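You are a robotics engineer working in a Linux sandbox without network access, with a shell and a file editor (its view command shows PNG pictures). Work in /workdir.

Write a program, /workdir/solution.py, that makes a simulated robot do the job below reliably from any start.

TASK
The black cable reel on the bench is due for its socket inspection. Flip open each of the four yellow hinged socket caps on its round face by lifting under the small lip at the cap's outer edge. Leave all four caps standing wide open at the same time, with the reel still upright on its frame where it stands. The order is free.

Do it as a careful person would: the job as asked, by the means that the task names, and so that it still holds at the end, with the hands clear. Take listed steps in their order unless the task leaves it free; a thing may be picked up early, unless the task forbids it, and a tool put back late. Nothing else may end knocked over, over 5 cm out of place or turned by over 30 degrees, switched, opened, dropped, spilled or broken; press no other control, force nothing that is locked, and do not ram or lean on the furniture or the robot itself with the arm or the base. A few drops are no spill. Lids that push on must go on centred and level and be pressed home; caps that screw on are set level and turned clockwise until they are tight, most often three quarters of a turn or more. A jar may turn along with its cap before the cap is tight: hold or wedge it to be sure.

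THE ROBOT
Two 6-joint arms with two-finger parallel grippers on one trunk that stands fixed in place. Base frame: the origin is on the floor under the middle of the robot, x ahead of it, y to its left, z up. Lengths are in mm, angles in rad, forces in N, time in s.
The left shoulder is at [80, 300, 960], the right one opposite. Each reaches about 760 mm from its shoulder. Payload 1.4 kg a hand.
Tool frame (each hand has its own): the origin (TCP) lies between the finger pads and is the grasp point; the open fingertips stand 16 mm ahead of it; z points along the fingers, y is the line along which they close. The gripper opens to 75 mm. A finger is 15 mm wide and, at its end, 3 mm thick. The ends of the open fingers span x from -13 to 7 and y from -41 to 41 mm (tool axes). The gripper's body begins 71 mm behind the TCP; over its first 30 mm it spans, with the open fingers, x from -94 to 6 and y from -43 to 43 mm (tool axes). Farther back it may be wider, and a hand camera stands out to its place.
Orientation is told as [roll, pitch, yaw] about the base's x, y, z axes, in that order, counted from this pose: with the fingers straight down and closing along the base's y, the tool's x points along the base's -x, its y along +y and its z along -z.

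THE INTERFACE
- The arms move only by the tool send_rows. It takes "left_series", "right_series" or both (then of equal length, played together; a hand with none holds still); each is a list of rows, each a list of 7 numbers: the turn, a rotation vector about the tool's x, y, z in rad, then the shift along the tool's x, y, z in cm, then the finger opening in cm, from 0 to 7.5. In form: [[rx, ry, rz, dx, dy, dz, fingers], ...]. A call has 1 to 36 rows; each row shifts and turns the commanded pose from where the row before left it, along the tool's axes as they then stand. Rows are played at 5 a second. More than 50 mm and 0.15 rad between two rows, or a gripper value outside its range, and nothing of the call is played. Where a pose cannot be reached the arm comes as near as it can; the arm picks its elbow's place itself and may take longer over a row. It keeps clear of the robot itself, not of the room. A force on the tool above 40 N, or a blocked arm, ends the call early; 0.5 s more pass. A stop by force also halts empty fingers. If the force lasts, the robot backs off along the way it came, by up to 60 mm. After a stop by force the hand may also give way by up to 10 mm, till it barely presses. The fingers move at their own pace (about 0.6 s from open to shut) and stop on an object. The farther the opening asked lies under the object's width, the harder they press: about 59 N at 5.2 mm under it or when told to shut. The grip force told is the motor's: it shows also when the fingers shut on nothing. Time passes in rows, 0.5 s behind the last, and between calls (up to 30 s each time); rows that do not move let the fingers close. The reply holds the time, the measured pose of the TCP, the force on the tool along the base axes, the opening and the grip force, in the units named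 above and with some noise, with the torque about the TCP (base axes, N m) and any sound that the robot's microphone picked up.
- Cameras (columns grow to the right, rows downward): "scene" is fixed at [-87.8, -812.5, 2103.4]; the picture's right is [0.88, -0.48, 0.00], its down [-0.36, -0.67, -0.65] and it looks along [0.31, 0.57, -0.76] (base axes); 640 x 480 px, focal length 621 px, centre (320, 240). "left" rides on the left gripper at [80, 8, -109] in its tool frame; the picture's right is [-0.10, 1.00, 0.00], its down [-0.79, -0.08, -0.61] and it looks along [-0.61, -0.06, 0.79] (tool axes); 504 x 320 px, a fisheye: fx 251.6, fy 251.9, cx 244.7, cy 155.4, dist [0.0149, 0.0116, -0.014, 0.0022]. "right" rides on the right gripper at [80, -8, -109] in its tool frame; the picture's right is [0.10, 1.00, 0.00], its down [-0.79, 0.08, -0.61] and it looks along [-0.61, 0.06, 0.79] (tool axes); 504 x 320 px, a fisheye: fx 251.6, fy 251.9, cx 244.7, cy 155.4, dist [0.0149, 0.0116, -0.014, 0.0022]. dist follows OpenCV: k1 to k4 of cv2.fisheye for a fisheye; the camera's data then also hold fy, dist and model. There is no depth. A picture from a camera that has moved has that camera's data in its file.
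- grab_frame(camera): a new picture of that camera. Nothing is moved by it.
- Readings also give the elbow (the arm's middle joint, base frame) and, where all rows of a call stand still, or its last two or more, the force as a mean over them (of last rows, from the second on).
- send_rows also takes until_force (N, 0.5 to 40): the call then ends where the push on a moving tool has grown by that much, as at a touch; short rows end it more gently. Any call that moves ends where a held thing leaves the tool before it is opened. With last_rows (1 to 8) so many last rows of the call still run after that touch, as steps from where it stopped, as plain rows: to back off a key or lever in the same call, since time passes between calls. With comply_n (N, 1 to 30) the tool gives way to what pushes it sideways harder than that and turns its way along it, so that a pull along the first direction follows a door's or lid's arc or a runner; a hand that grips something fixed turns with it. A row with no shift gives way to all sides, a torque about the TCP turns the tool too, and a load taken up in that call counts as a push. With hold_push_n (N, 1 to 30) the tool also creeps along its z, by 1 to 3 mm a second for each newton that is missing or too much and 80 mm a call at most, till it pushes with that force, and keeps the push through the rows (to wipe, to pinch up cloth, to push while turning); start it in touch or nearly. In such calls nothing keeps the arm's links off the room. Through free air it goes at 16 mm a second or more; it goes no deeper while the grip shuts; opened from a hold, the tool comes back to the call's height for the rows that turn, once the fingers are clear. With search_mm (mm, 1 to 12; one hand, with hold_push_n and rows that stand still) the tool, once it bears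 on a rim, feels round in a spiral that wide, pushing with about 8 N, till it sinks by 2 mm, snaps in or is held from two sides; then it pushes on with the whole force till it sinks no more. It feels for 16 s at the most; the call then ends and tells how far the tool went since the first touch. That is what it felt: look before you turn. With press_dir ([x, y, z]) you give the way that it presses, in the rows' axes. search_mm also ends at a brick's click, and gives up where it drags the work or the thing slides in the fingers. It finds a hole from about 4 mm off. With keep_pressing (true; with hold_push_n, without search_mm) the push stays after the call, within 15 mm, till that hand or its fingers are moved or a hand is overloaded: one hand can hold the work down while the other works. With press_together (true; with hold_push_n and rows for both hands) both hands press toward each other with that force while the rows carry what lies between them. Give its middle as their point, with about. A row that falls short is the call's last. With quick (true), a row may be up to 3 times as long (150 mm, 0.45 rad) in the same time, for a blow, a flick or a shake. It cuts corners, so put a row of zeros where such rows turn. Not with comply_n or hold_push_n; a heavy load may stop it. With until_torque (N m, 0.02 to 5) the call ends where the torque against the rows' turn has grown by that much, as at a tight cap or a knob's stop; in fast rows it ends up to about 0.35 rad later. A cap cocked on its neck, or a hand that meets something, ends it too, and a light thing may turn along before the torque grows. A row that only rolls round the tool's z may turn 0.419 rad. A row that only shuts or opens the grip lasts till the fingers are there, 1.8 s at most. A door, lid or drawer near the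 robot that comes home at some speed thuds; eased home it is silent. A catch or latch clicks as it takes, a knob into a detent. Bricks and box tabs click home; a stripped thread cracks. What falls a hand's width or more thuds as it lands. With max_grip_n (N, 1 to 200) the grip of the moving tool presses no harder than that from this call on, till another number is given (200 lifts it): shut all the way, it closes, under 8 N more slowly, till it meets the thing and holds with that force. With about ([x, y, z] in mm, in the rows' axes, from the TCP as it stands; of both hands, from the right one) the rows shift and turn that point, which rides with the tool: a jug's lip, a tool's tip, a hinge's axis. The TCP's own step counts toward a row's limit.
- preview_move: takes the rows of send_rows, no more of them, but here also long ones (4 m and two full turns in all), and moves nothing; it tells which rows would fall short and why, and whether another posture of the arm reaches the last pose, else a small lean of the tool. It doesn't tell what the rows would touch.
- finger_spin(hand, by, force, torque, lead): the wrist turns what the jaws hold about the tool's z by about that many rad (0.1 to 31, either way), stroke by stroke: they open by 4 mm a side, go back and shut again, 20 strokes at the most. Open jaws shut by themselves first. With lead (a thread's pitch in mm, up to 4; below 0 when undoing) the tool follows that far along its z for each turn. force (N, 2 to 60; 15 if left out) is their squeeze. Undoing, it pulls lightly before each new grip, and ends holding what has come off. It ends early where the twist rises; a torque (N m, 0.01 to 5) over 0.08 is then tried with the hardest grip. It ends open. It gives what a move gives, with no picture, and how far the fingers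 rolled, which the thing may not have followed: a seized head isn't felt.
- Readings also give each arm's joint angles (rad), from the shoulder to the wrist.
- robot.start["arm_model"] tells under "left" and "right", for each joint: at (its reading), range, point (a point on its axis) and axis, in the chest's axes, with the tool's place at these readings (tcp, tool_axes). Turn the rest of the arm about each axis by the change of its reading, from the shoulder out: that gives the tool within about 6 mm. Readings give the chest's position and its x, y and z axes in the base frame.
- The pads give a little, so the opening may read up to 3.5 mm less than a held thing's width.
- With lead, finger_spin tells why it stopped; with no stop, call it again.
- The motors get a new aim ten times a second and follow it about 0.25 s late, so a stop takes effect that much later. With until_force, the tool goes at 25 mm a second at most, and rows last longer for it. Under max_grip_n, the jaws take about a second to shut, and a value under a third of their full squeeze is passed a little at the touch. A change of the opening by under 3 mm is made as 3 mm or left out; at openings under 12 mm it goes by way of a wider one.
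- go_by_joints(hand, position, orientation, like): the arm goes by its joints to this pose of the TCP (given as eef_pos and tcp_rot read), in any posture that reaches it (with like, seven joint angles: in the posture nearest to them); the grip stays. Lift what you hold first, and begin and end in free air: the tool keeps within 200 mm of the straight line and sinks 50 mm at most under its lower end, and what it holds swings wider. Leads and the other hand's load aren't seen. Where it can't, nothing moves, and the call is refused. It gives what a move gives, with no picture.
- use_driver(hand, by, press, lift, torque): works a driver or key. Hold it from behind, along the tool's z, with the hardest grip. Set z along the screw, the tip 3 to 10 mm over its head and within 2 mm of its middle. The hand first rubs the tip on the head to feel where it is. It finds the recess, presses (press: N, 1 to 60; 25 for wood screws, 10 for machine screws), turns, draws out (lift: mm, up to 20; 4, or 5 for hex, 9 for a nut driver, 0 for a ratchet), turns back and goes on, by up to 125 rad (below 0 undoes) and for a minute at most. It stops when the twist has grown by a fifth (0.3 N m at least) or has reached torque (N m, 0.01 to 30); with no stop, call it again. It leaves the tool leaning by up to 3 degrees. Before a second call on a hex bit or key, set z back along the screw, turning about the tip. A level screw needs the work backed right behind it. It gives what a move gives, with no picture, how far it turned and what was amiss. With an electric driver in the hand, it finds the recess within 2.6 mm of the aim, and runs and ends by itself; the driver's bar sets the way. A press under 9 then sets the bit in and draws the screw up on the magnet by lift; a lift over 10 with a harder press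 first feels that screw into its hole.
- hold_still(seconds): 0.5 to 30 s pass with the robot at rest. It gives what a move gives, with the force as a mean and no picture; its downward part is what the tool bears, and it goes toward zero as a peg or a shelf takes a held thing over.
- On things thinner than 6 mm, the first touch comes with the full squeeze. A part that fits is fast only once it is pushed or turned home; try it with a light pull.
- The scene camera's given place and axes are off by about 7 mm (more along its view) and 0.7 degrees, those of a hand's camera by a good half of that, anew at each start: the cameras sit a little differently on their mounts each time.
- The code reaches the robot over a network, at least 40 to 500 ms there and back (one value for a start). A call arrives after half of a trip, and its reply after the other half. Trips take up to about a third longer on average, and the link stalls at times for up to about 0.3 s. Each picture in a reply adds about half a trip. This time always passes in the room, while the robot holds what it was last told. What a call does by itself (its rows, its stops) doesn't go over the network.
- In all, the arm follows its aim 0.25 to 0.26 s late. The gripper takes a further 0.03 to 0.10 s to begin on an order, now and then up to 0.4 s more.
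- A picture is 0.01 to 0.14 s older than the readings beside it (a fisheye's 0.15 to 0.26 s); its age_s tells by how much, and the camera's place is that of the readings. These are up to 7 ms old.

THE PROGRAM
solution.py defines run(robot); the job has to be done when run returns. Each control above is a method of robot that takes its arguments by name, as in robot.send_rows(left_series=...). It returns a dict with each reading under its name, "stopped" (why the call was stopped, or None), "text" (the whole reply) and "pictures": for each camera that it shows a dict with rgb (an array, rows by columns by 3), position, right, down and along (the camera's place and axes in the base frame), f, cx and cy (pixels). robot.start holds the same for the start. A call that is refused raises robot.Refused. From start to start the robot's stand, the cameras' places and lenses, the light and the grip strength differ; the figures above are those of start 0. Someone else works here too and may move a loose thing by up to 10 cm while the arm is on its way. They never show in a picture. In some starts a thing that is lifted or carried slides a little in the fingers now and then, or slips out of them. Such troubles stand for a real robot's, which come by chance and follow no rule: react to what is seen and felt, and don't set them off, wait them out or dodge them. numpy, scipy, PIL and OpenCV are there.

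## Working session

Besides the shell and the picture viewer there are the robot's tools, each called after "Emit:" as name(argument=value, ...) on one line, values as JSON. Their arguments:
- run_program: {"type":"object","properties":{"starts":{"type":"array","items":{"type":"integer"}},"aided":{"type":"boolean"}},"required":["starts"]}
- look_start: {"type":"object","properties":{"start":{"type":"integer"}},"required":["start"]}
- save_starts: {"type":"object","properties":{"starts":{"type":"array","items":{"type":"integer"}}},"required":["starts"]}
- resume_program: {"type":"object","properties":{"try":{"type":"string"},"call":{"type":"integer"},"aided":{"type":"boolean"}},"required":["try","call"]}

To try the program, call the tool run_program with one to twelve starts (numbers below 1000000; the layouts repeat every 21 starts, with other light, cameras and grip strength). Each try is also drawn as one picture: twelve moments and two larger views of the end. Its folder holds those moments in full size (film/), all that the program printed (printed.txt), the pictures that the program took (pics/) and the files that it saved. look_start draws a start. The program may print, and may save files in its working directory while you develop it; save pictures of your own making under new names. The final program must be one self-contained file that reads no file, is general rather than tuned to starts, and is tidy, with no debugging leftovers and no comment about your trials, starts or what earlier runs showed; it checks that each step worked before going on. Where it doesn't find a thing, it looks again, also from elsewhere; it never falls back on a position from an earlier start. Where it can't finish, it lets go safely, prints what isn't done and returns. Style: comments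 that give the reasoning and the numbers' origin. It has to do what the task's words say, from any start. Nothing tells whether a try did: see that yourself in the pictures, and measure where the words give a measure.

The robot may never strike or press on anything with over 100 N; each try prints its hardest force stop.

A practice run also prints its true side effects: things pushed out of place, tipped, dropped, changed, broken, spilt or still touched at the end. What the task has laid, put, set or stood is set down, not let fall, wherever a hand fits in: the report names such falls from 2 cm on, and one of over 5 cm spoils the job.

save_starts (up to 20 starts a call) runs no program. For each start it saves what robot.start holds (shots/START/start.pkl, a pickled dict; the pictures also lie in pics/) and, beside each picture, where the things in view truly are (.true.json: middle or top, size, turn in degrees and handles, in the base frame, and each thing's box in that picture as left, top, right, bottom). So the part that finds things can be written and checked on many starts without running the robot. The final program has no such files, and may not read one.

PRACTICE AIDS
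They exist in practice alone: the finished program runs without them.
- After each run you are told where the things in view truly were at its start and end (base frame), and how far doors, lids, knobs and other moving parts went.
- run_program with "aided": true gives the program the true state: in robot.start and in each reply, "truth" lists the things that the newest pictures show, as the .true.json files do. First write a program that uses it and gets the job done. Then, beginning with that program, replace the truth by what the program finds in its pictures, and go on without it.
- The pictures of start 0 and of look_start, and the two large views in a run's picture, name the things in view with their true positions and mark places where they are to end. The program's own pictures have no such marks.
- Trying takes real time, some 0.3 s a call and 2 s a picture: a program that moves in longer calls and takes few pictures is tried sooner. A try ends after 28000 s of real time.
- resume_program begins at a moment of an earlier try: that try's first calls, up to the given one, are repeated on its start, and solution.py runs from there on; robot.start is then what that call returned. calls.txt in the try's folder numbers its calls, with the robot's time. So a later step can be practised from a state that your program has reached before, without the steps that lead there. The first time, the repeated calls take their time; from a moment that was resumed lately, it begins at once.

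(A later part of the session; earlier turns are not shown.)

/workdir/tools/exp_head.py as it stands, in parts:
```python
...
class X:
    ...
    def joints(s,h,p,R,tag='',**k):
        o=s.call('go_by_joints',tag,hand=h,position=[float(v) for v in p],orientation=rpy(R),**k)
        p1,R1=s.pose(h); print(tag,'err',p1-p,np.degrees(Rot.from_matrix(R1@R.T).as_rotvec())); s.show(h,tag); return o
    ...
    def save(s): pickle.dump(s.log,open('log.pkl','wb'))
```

View /workdir/view/a.png

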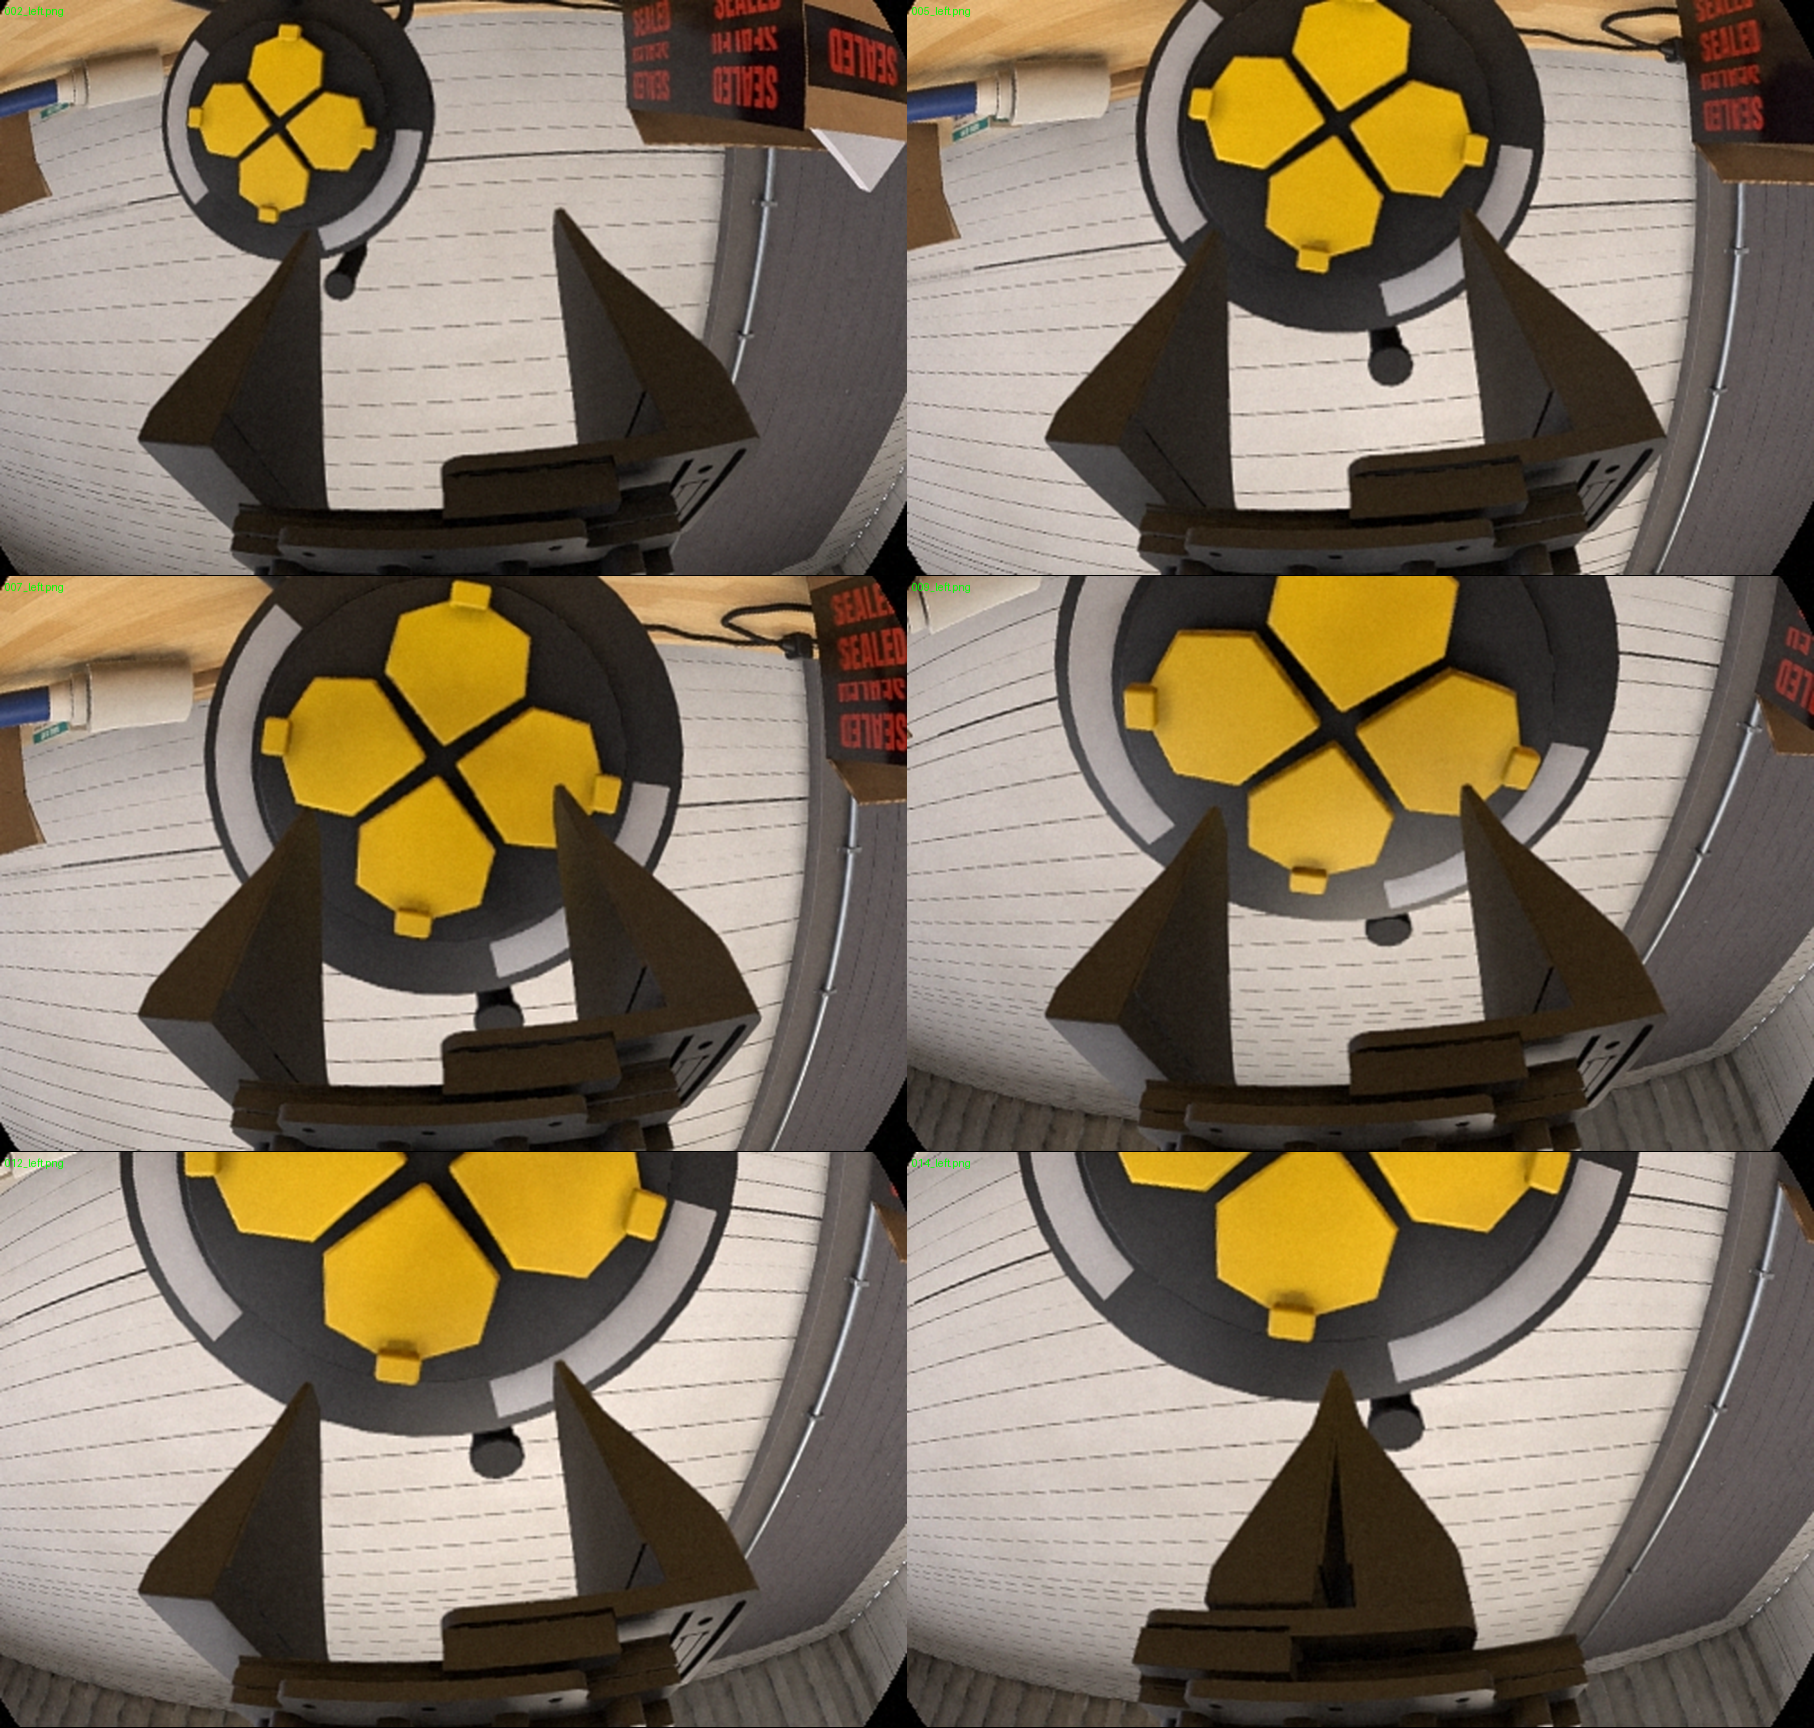

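View /workdir/view/b.png

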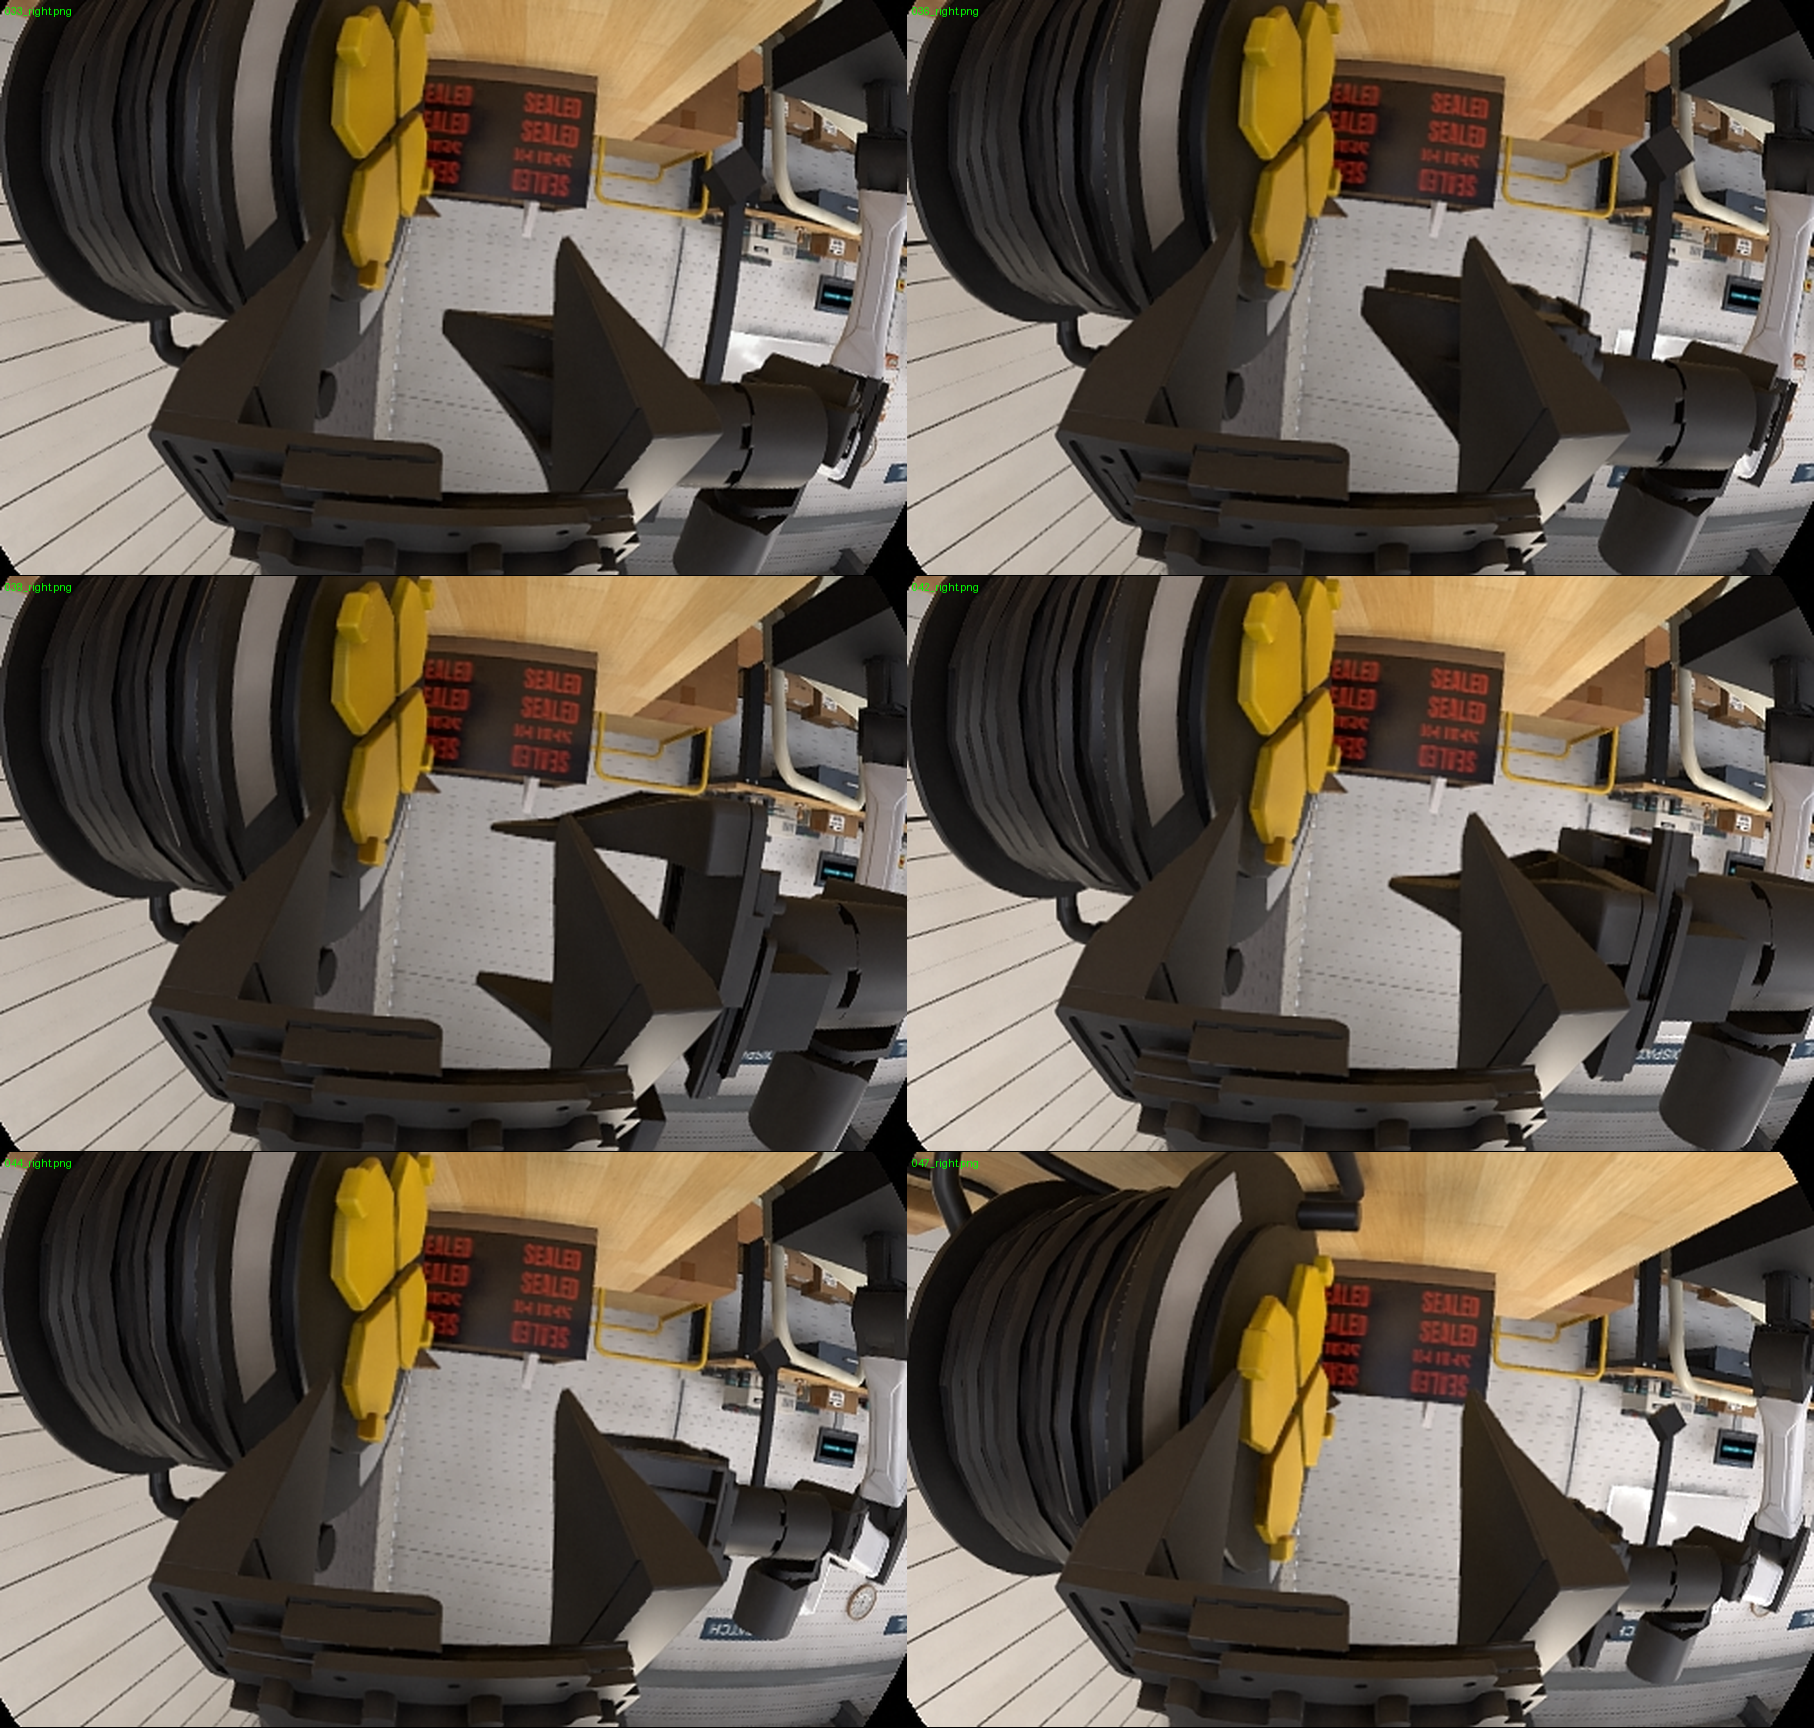

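```bash
cd /workdir; cat > tools/cam.py <<'E'
import numpy as np, cv2, json
from PIL import Image
def load(f):
    d=json.load(open(f.replace('.png','.json'))); d['rgb']=np.array(Image.open(f).convert('RGB')); return d
def axes(p):
    M=np.array([p['right'],p['down'],p['along']],float).T
    u,_,vt=np.linalg.svd(M); return u@vt
def pix(p,X):
    X=np.asarray(X,float)
    if 'dist' in p:
        r=np.hypot(X[...,0],X[...,1])+1e-9; th=np.arctan2(r,X[...,2]); k=p['dist']; t2=th*th
        d=th*(1+t2*(k[0]+t2*(k[1]+t2*(k[2]+t2*k[3]))))
        return np.stack([p['f']*d*X[...,0]/r+p['cx'],p['fy']*d*X[...,1]/r+p['cy']],-1)
    return np.stack([p['f']*X[...,0]/X[...,2]+p['cx'],p['f']*X[...,1]/X[...,2]+p['cy']],-1)
def proj(p,W): return pix(p,(np.asarray(W)-np.array(p['position']))@axes(p))
def rays(p,uv):
    uv=np.asarray(uv,float)
    if 'dist' in p:
        a=(uv[...,0]-p['cx'])/p['f']; b=(uv[...,1]-p['cy'])/p['fy']; d=np.hypot(a,b)+1e-9; th=d.copy(); k=p['dist']
        for _ in range(8):
            t2=th*th; th=d/(1+t2*(k[0]+t2*(k[1]+t2*(k[2]+t2*k[3]))))
        return np.stack([np.sin(th)*a/d,np.sin(th)*b/d,np.cos(th)],-1)
    v=np.stack([(uv[...,0]-p['cx'])/p['f'],(uv[...,1]-p['cy'])/p['f'],np.ones(uv.shape[:-1])],-1)
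    return v/np.linalg.norm(v,axis=-1,keepdims=True)
E
cat > tools/rect.py <<'E'
import sys; sys.path.insert(0,'tools')
from cam import *
out=[]
a=np.radians(-15.3); u=np.array([0,np.sin(a),np.cos(a)]); t=np.cross([1,0,0],u)
for f in ['005','007']:
    p=load(f'runs/003_start0/pics/{f}_left.png')
    g=np.arange(-120,120,0.25); T,U=np.meshgrid(g,-g)
    W=np.array([558,79.7,1052.3])+U[...,None]*u+T[...,None]*t
    m=proj(p,W).astype(np.float32)
    im=cv2.remap(p['rgb'],m[...,0],m[...,1],cv2.INTER_CUBIC)
    for k in range(0,960,40): im[k,::4]=(0,255,255); im[::4,k]=(0,255,255)
    out.append(im)
Image.fromarray(np.hstack(out)).save('view/a.png')
E
python3 tools/rect.py; python3 -c "
from PIL import Image
P='runs/003_start0/pics/'
ims=[('044_right',(170,0,250,80)),('044_right',(170,100,250,180)),('047_right',(170,30,270,130)),('047_right',(170,160,250,240)),('033_right',(230,140,330,240)),('038_right',(250,100,330,180))]
im=Image.new('RGB',(640*3,640*2))
for i,(s,b) in enumerate(ims):
    a=Image.open(P+s+'.png').crop(b).resize((640,640),Image.BICUBIC).point(lambda v:255*(v/255)**0.6)
    im.paste(a,(640*(i%3),640*(i//3)))
im.save('view/b.png')"
```

```text
(no output)
```

View /workdir/view/a.png

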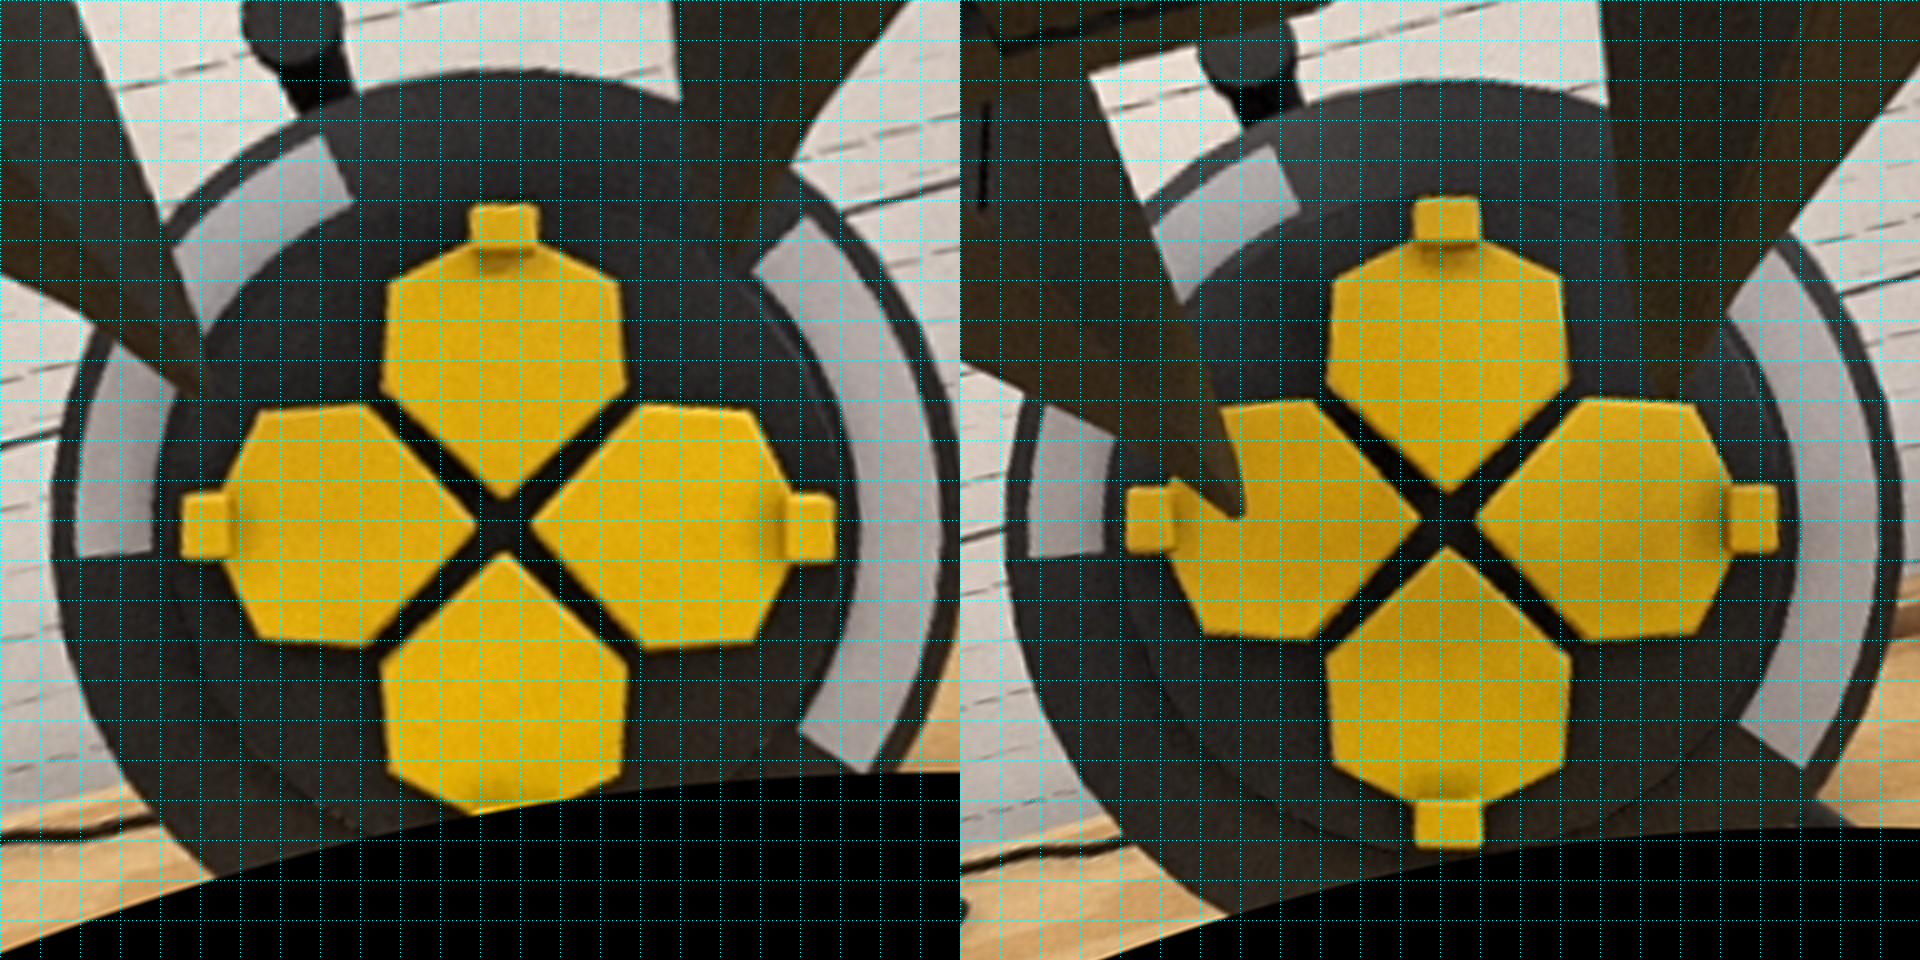

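View /workdir/view/b.png

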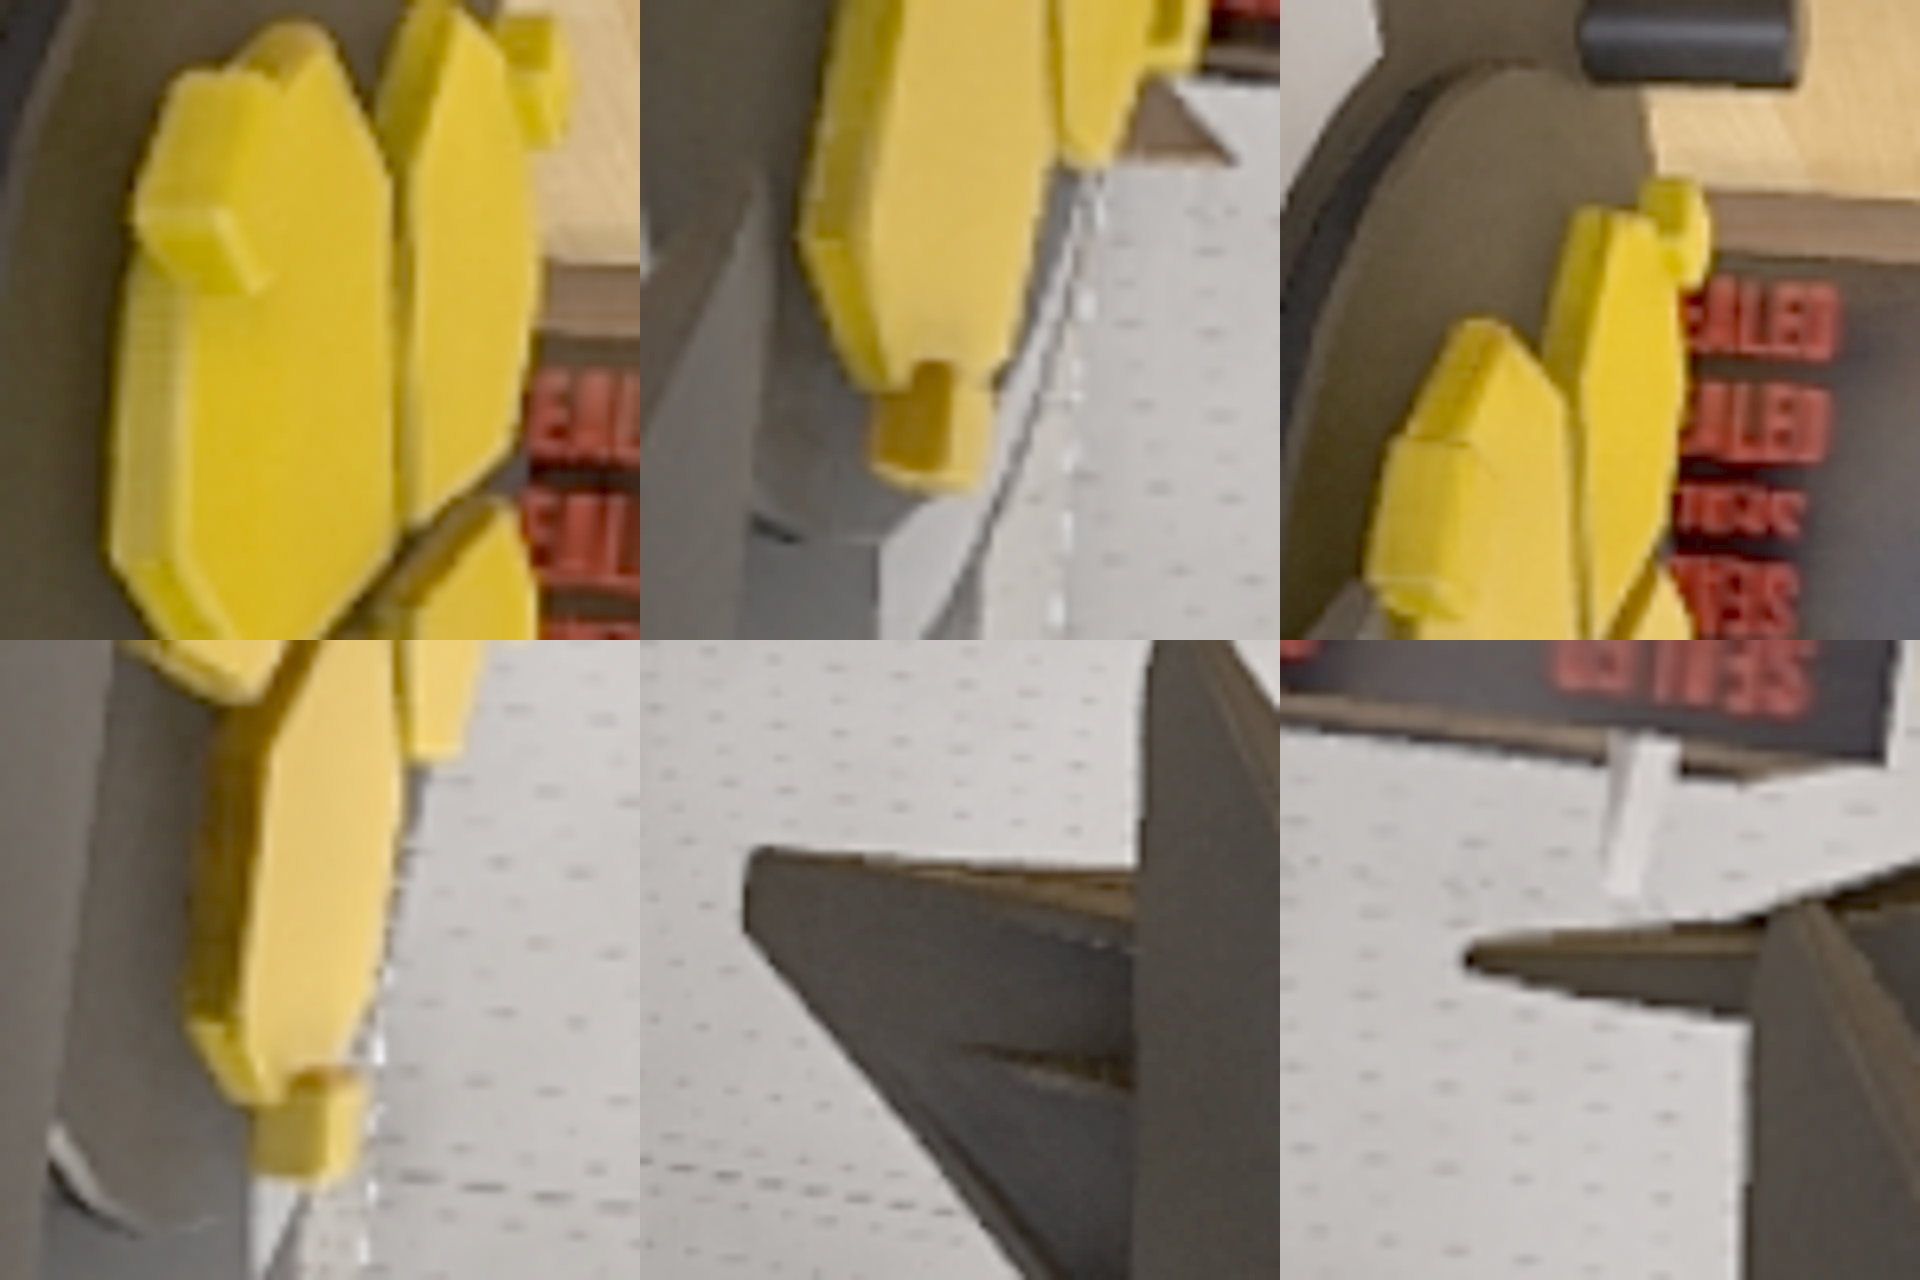

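```bash
cd /workdir; cat > tools/fitshape.py <<'E'
import sys; sys.path.insert(0,'tools')
from cam import *
from scipy.spatial.transform import Rotation as Rot
from scipy.optimize import least_squares
from scipy.ndimage import map_coordinates
np.set_printoptions(precision=2,suppress=True,linewidth=200)
def yellow(rgb):
    f=rgb.astype(np.float32); r,g,b=f[...,0],f[...,1],f[...,2]
    return (np.minimum(r,g*1.25)-b)
def edges(p):
    rgb=p['rgb']; hsv=cv2.cvtColor(cv2.GaussianBlur(rgb,(0,0),0.7),cv2.COLOR_RGB2HSV)
    m=((hsv[...,0]>17)&(hsv[...,0]<33)&(hsv[...,1]>165)&(hsv[...,2]>85)).astype(np.uint8)
    n,l,s,c=cv2.connectedComponentsWithStats(m); m=np.isin(l,[i for i in range(1,n) if s[i,4]>150]).astype(np.uint8)
    cs,_=cv2.findContours(m,cv2.RETR_LIST,cv2.CHAIN_APPROX_NONE); P=np.vstack([c[:,0] for c in cs if len(c)>30]).astype(float)
    b=cv2.GaussianBlur(m.astype(np.float32),(0,0),1.5); gy,gx=np.gradient(b)
    I=P.astype(int); N=-np.c_[gx[I[:,1],I[:,0]],gy[I[:,1],I[:,0]]]; N/=np.linalg.norm(N,axis=1,keepdims=True)+1e-9
    s=np.arange(-2.5,3.6,0.25); Q=P[:,None]+N[:,None]*s[None,:,None]
    Y=map_coordinates(yellow(rgb),[Q[...,1],Q[...,0]],order=1)
    hi=Y[:,:3].mean(1); lo=Y[:,-3:].mean(1); fr=np.clip((Y-lo[:,None])/(hi-lo+1e-6)[:,None],0,1)
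    off=s[0]-0.125+fr.sum(1)*0.25
    ok=(hi-lo>50)&(P[:,1]>4)&(P[:,1]<rgb.shape[0]-5)
    return (P+N*off[:,None])[ok]
# face frame: X = u of cap 0, Y = t, Z = out of the face; z=0 hinge height
def parts(sh):
    u0,u1,t1,u2,t2,u3,zb,zt,l0,l1,lt,lb,ltop=sh
    pl=[(u0,0),(u1,t1),(u2,t2),(u3,0),(u2,-t2),(u1,-t1)]
    A=np.array([(u,t,z) for u,t in pl for z in (zb,zt)])
    B=np.array([(u,t,z) for u in (l0,l1) for t in (lt,-lt) for z in (lb,ltop)])
    out=[]
    for k in range(4):
        R=Rot.from_rotvec([0,0,k*np.pi/2]).as_matrix(); out+=[A@R.T,B@R.T]
    return out
def sd(ray,V):
    h=cv2.convexHull((V[:,:2]/V[:,2:]).astype(np.float32),returnPoints=False)[:,0]
    n=np.cross(V[h],V[np.roll(h,-1)]); n/=np.linalg.norm(n,axis=1,keepdims=True)
    if n[0]@V.mean(0)>0: n=-n
    return (ray@n.T).max(1)
def res(ray,R,t,P): return np.min([sd(ray,V@R.T+t) for V in P],0)*250
def draw(p,R,t,P,E,sc=3):
    im=cv2.resize(p['rgb'],None,fx=sc,fy=sc,interpolation=cv2.INTER_CUBIC)
    for V in P:
        V=V@R.T+t; h=cv2.convexHull((V[:,:2]/V[:,2:]).astype(np.float32),returnPoints=False)[:,0]
        pts=np.vstack([np.linspace(a,b,6) for a,b in zip(V[h],V[np.roll(h,-1)])])
        cv2.polylines(im,[(((pix(p,pts)+.5)*sc-.5)*16).astype(np.int32)],True,(255,0,255),1,cv2.LINE_AA,4)
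    for e in E: im[int((e[1]+.5)*sc),int((e[0]+.5)*sc)]=(0,255,255)
    return im
if __name__=='__main__':
    fs=['002_left','005_left','007_left','009_left','012_left','029_right','031_right','044_right','047_right']
    ps=[load(f'runs/003_start0/pics/{f}.png') for f in fs]
    a=np.radians(-15.3); u=np.array([0,np.sin(a),np.cos(a)]); n=np.array([-1.,0,0]); RF=np.c_[u,np.cross(n,u),n]; C=np.array([561,79.7,1052.3])
    sh=np.array([7,35,30.5,61,29,73.5,-2,3,67,79,8,3,9.])
    Es=[edges(p) for p in ps]; rs=[rays(p,e) for p,e in zip(ps,Es)]
    poses=[(axes(p).T@RF,axes(p).T@(C-p['position'])) for p in ps]
    def upd(ps_,x): return Rot.from_rotvec(x[:3]/100).as_matrix()@ps_[0],ps_[1]+x[3:6]
    for i in range(len(ps)):
        for fsx in (10,3,1):
            o=least_squares(lambda x:np.r_[res(rs[i],*upd(poses[i],x),parts(sh)),x*0.1],np.zeros(6),loss='cauchy',f_scale=fsx,diff_step=None)
            poses[i]=upd(poses[i],o.x)
    sh0=sh.copy()
    def f(x):
        s=x[:13]; P=parts(s)
        return np.concatenate([res(rs[i],*upd(poses[i],x[13+6*i:19+6*i]),P) for i in range(len(ps))]+[[(s[7]-3)*50,((s[8]+s[9])/2-73.2)*50],(s-sh0)*0.05])
    o=least_squares(f,np.r_[sh,np.zeros(6*len(ps))],loss='cauchy',f_scale=0.4,max_nfev=40)
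    sh=o.x[:13]; print(sh); ims=[]
    for i,p in enumerate(ps):
        R,t=upd(poses[i],o.x[13+6*i:19+6*i]); r=res(rs[i],R,t,parts(sh)); poses[i]=(R,t)
        print(fs[i],len(r),np.median(np.abs(r)),axes(p)@t+p['position']-C,np.degrees(Rot.from_matrix(axes(p)@R@RF.T).as_rotvec()))
        c=pix(p,t); im=draw(p,R,t,parts(sh),Es[i]); x0=int(np.clip(c[0]*3-320,0,1512-640)); y0=int(np.clip(c[1]*3-320,0,960-640)); ims.append(im[y0:y0+640,x0:x0+640])
    Image.fromarray(np.vstack([np.hstack(ims[i:i+3]) for i in (0,3,6)])).save('view/a.png')
    import pickle; pickle.dump((fs,poses,sh),open('view/shape.pkl','wb'))
E
time python3 tools/fitshape.py
```

```text
[ 6.24 34.42 30.28 60.72 28.24 74.84 -0.38  3.   67.64 78.76  8.    2.62  8.28]
002_left 493 0.18032476580398216 [ -4.1   -8.88 -17.93] [ 0.41  2.16 -1.16]
005_left 718 0.10934582097582032 [ -2.5   -2.61 -12.12] [-0.05  1.7  -1.53]
007_left 974 0.13642695280128425 [-0.99  0.79 -9.81] [-0.12  1.95 -1.16]
009_left 938 0.26266068774575635 [  3.24  -3.39 -13.1 ] [ 0.89  1.97 -1.5 ]
012_left 631 0.15886327099427663 [  2.41   0.55 -10.81] [ 0.57  1.43 -1.15]
029_right 270 0.18683676626657675 [-8.64 13.67  2.18] [0.39 0.78 2.63]
031_right 392 0.31957504073389537 [-5.53  6.58  4.14] [1.22 1.28 2.32]
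044_right 417 0.32909767619409014 [-5.42  4.32  4.2 ] [1.45 1.49 2.34]
047_right 395 0.5040888539089619 [-2.58  0.3   5.39] [2.12 1.32 1.7 ]
real	0m19.558s
user	0m20.433s
sys	0m0.513s
```

View /workdir/view/a.png

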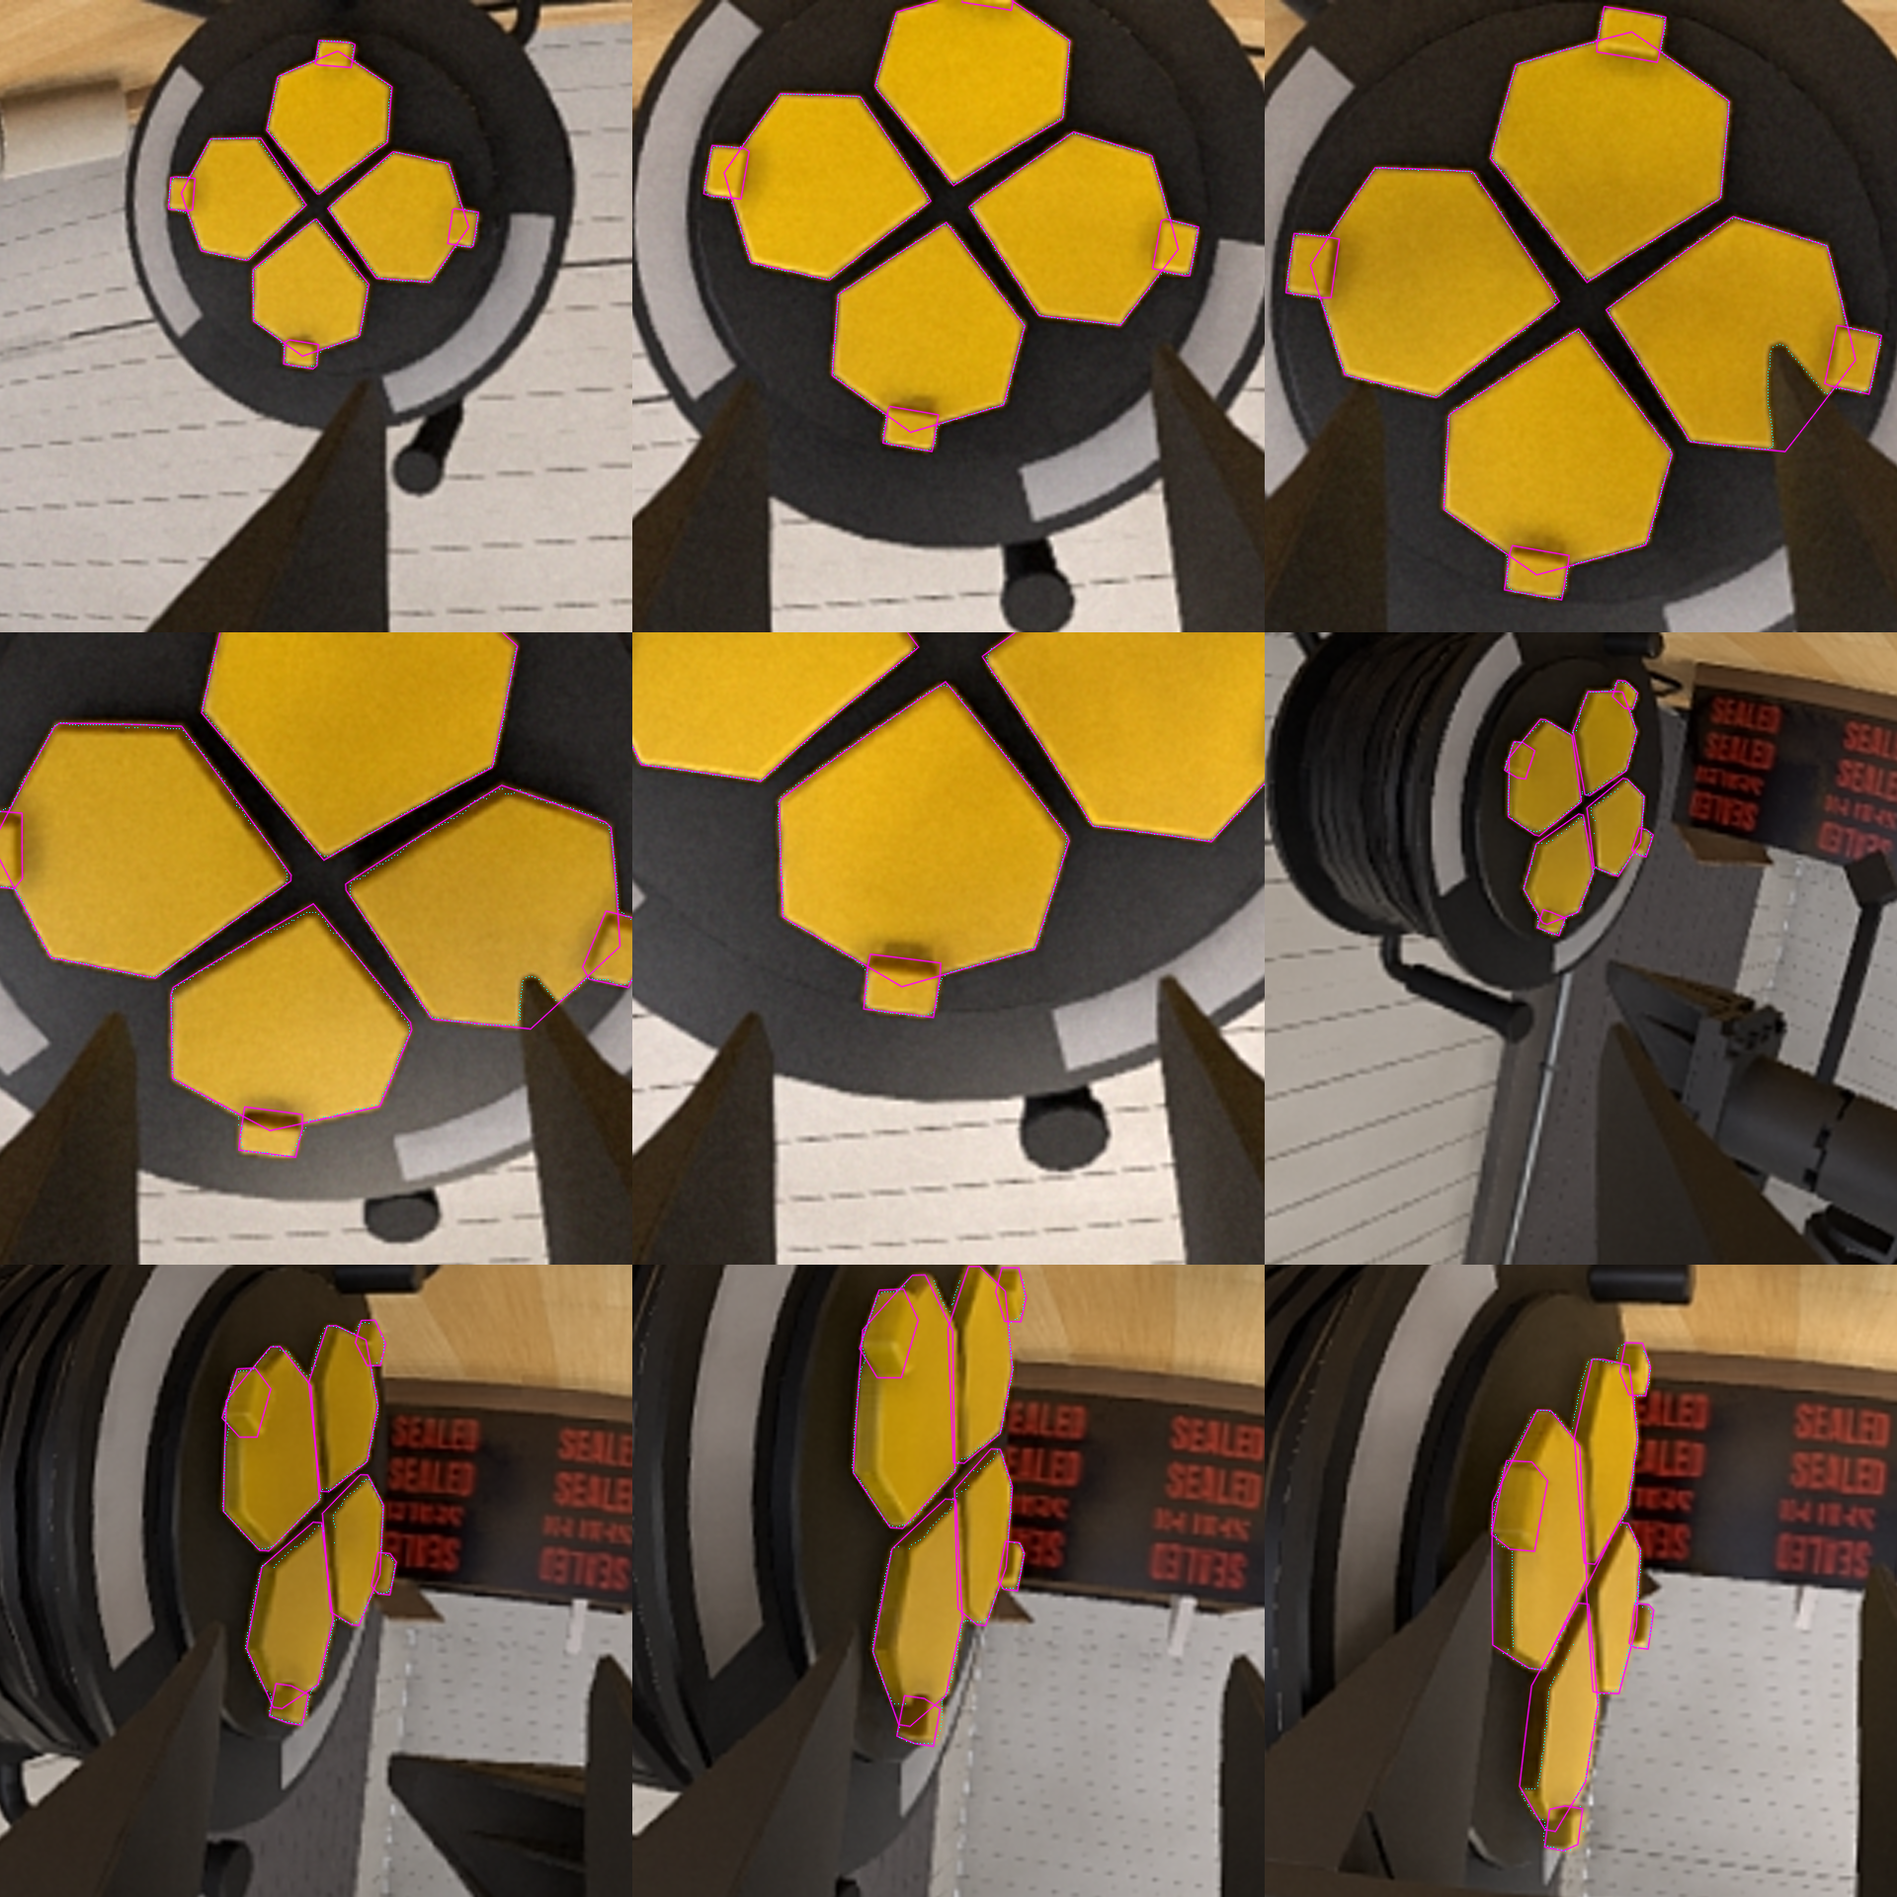

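```bash
cd /workdir; cat > tools/overlay.py <<'E'
import sys; sys.path.insert(0,'tools')
from fitshape import *
import pickle
fs,poses,sh=pickle.load(open('view/shape.pkl','rb'))
a=np.linspace(0,2*np.pi,200)
def circ(r,z,c=(0,0)): return np.c_[c[0]+r*np.cos(a),c[1]+r*np.sin(a),0*a+z]
ims=[]
kn=(-103*np.cos(np.radians(4.1)),103*np.sin(np.radians(float(sys.argv[1]))))
for i in [2,3,5,6,7,8]:
    p=load(f'runs/003_start0/pics/{fs[i]}.png'); R,t=poses[i]; sc=3
    im=cv2.resize((255*(p['rgb']/255)**0.55).astype(np.uint8),None,fx=sc,fy=sc,interpolation=cv2.INTER_CUBIC)
    for V,col in [(circ(85,-6),(255,0,255)),(circ(118,-13),(0,255,255)),(circ(7,13,kn),(255,0,0)),(circ(7,-13,kn),(255,0,0))]:
        for q in (pix(p,V@R.T+t)+.5)*sc-.5: cv2.circle(im,(int(q[0]),int(q[1])),1,col,-1)
    c=pix(p,t); x0=int(np.clip(c[0]*3-320,0,1512-640)); ims.append(im[:,x0:x0+640])
Image.fromarray(np.vstack([np.hstack(ims[i:i+3]) for i in (0,3)])).save('view/a.png')
E
python3 tools/overlay.py 4.1
```

```text
(no output)
```

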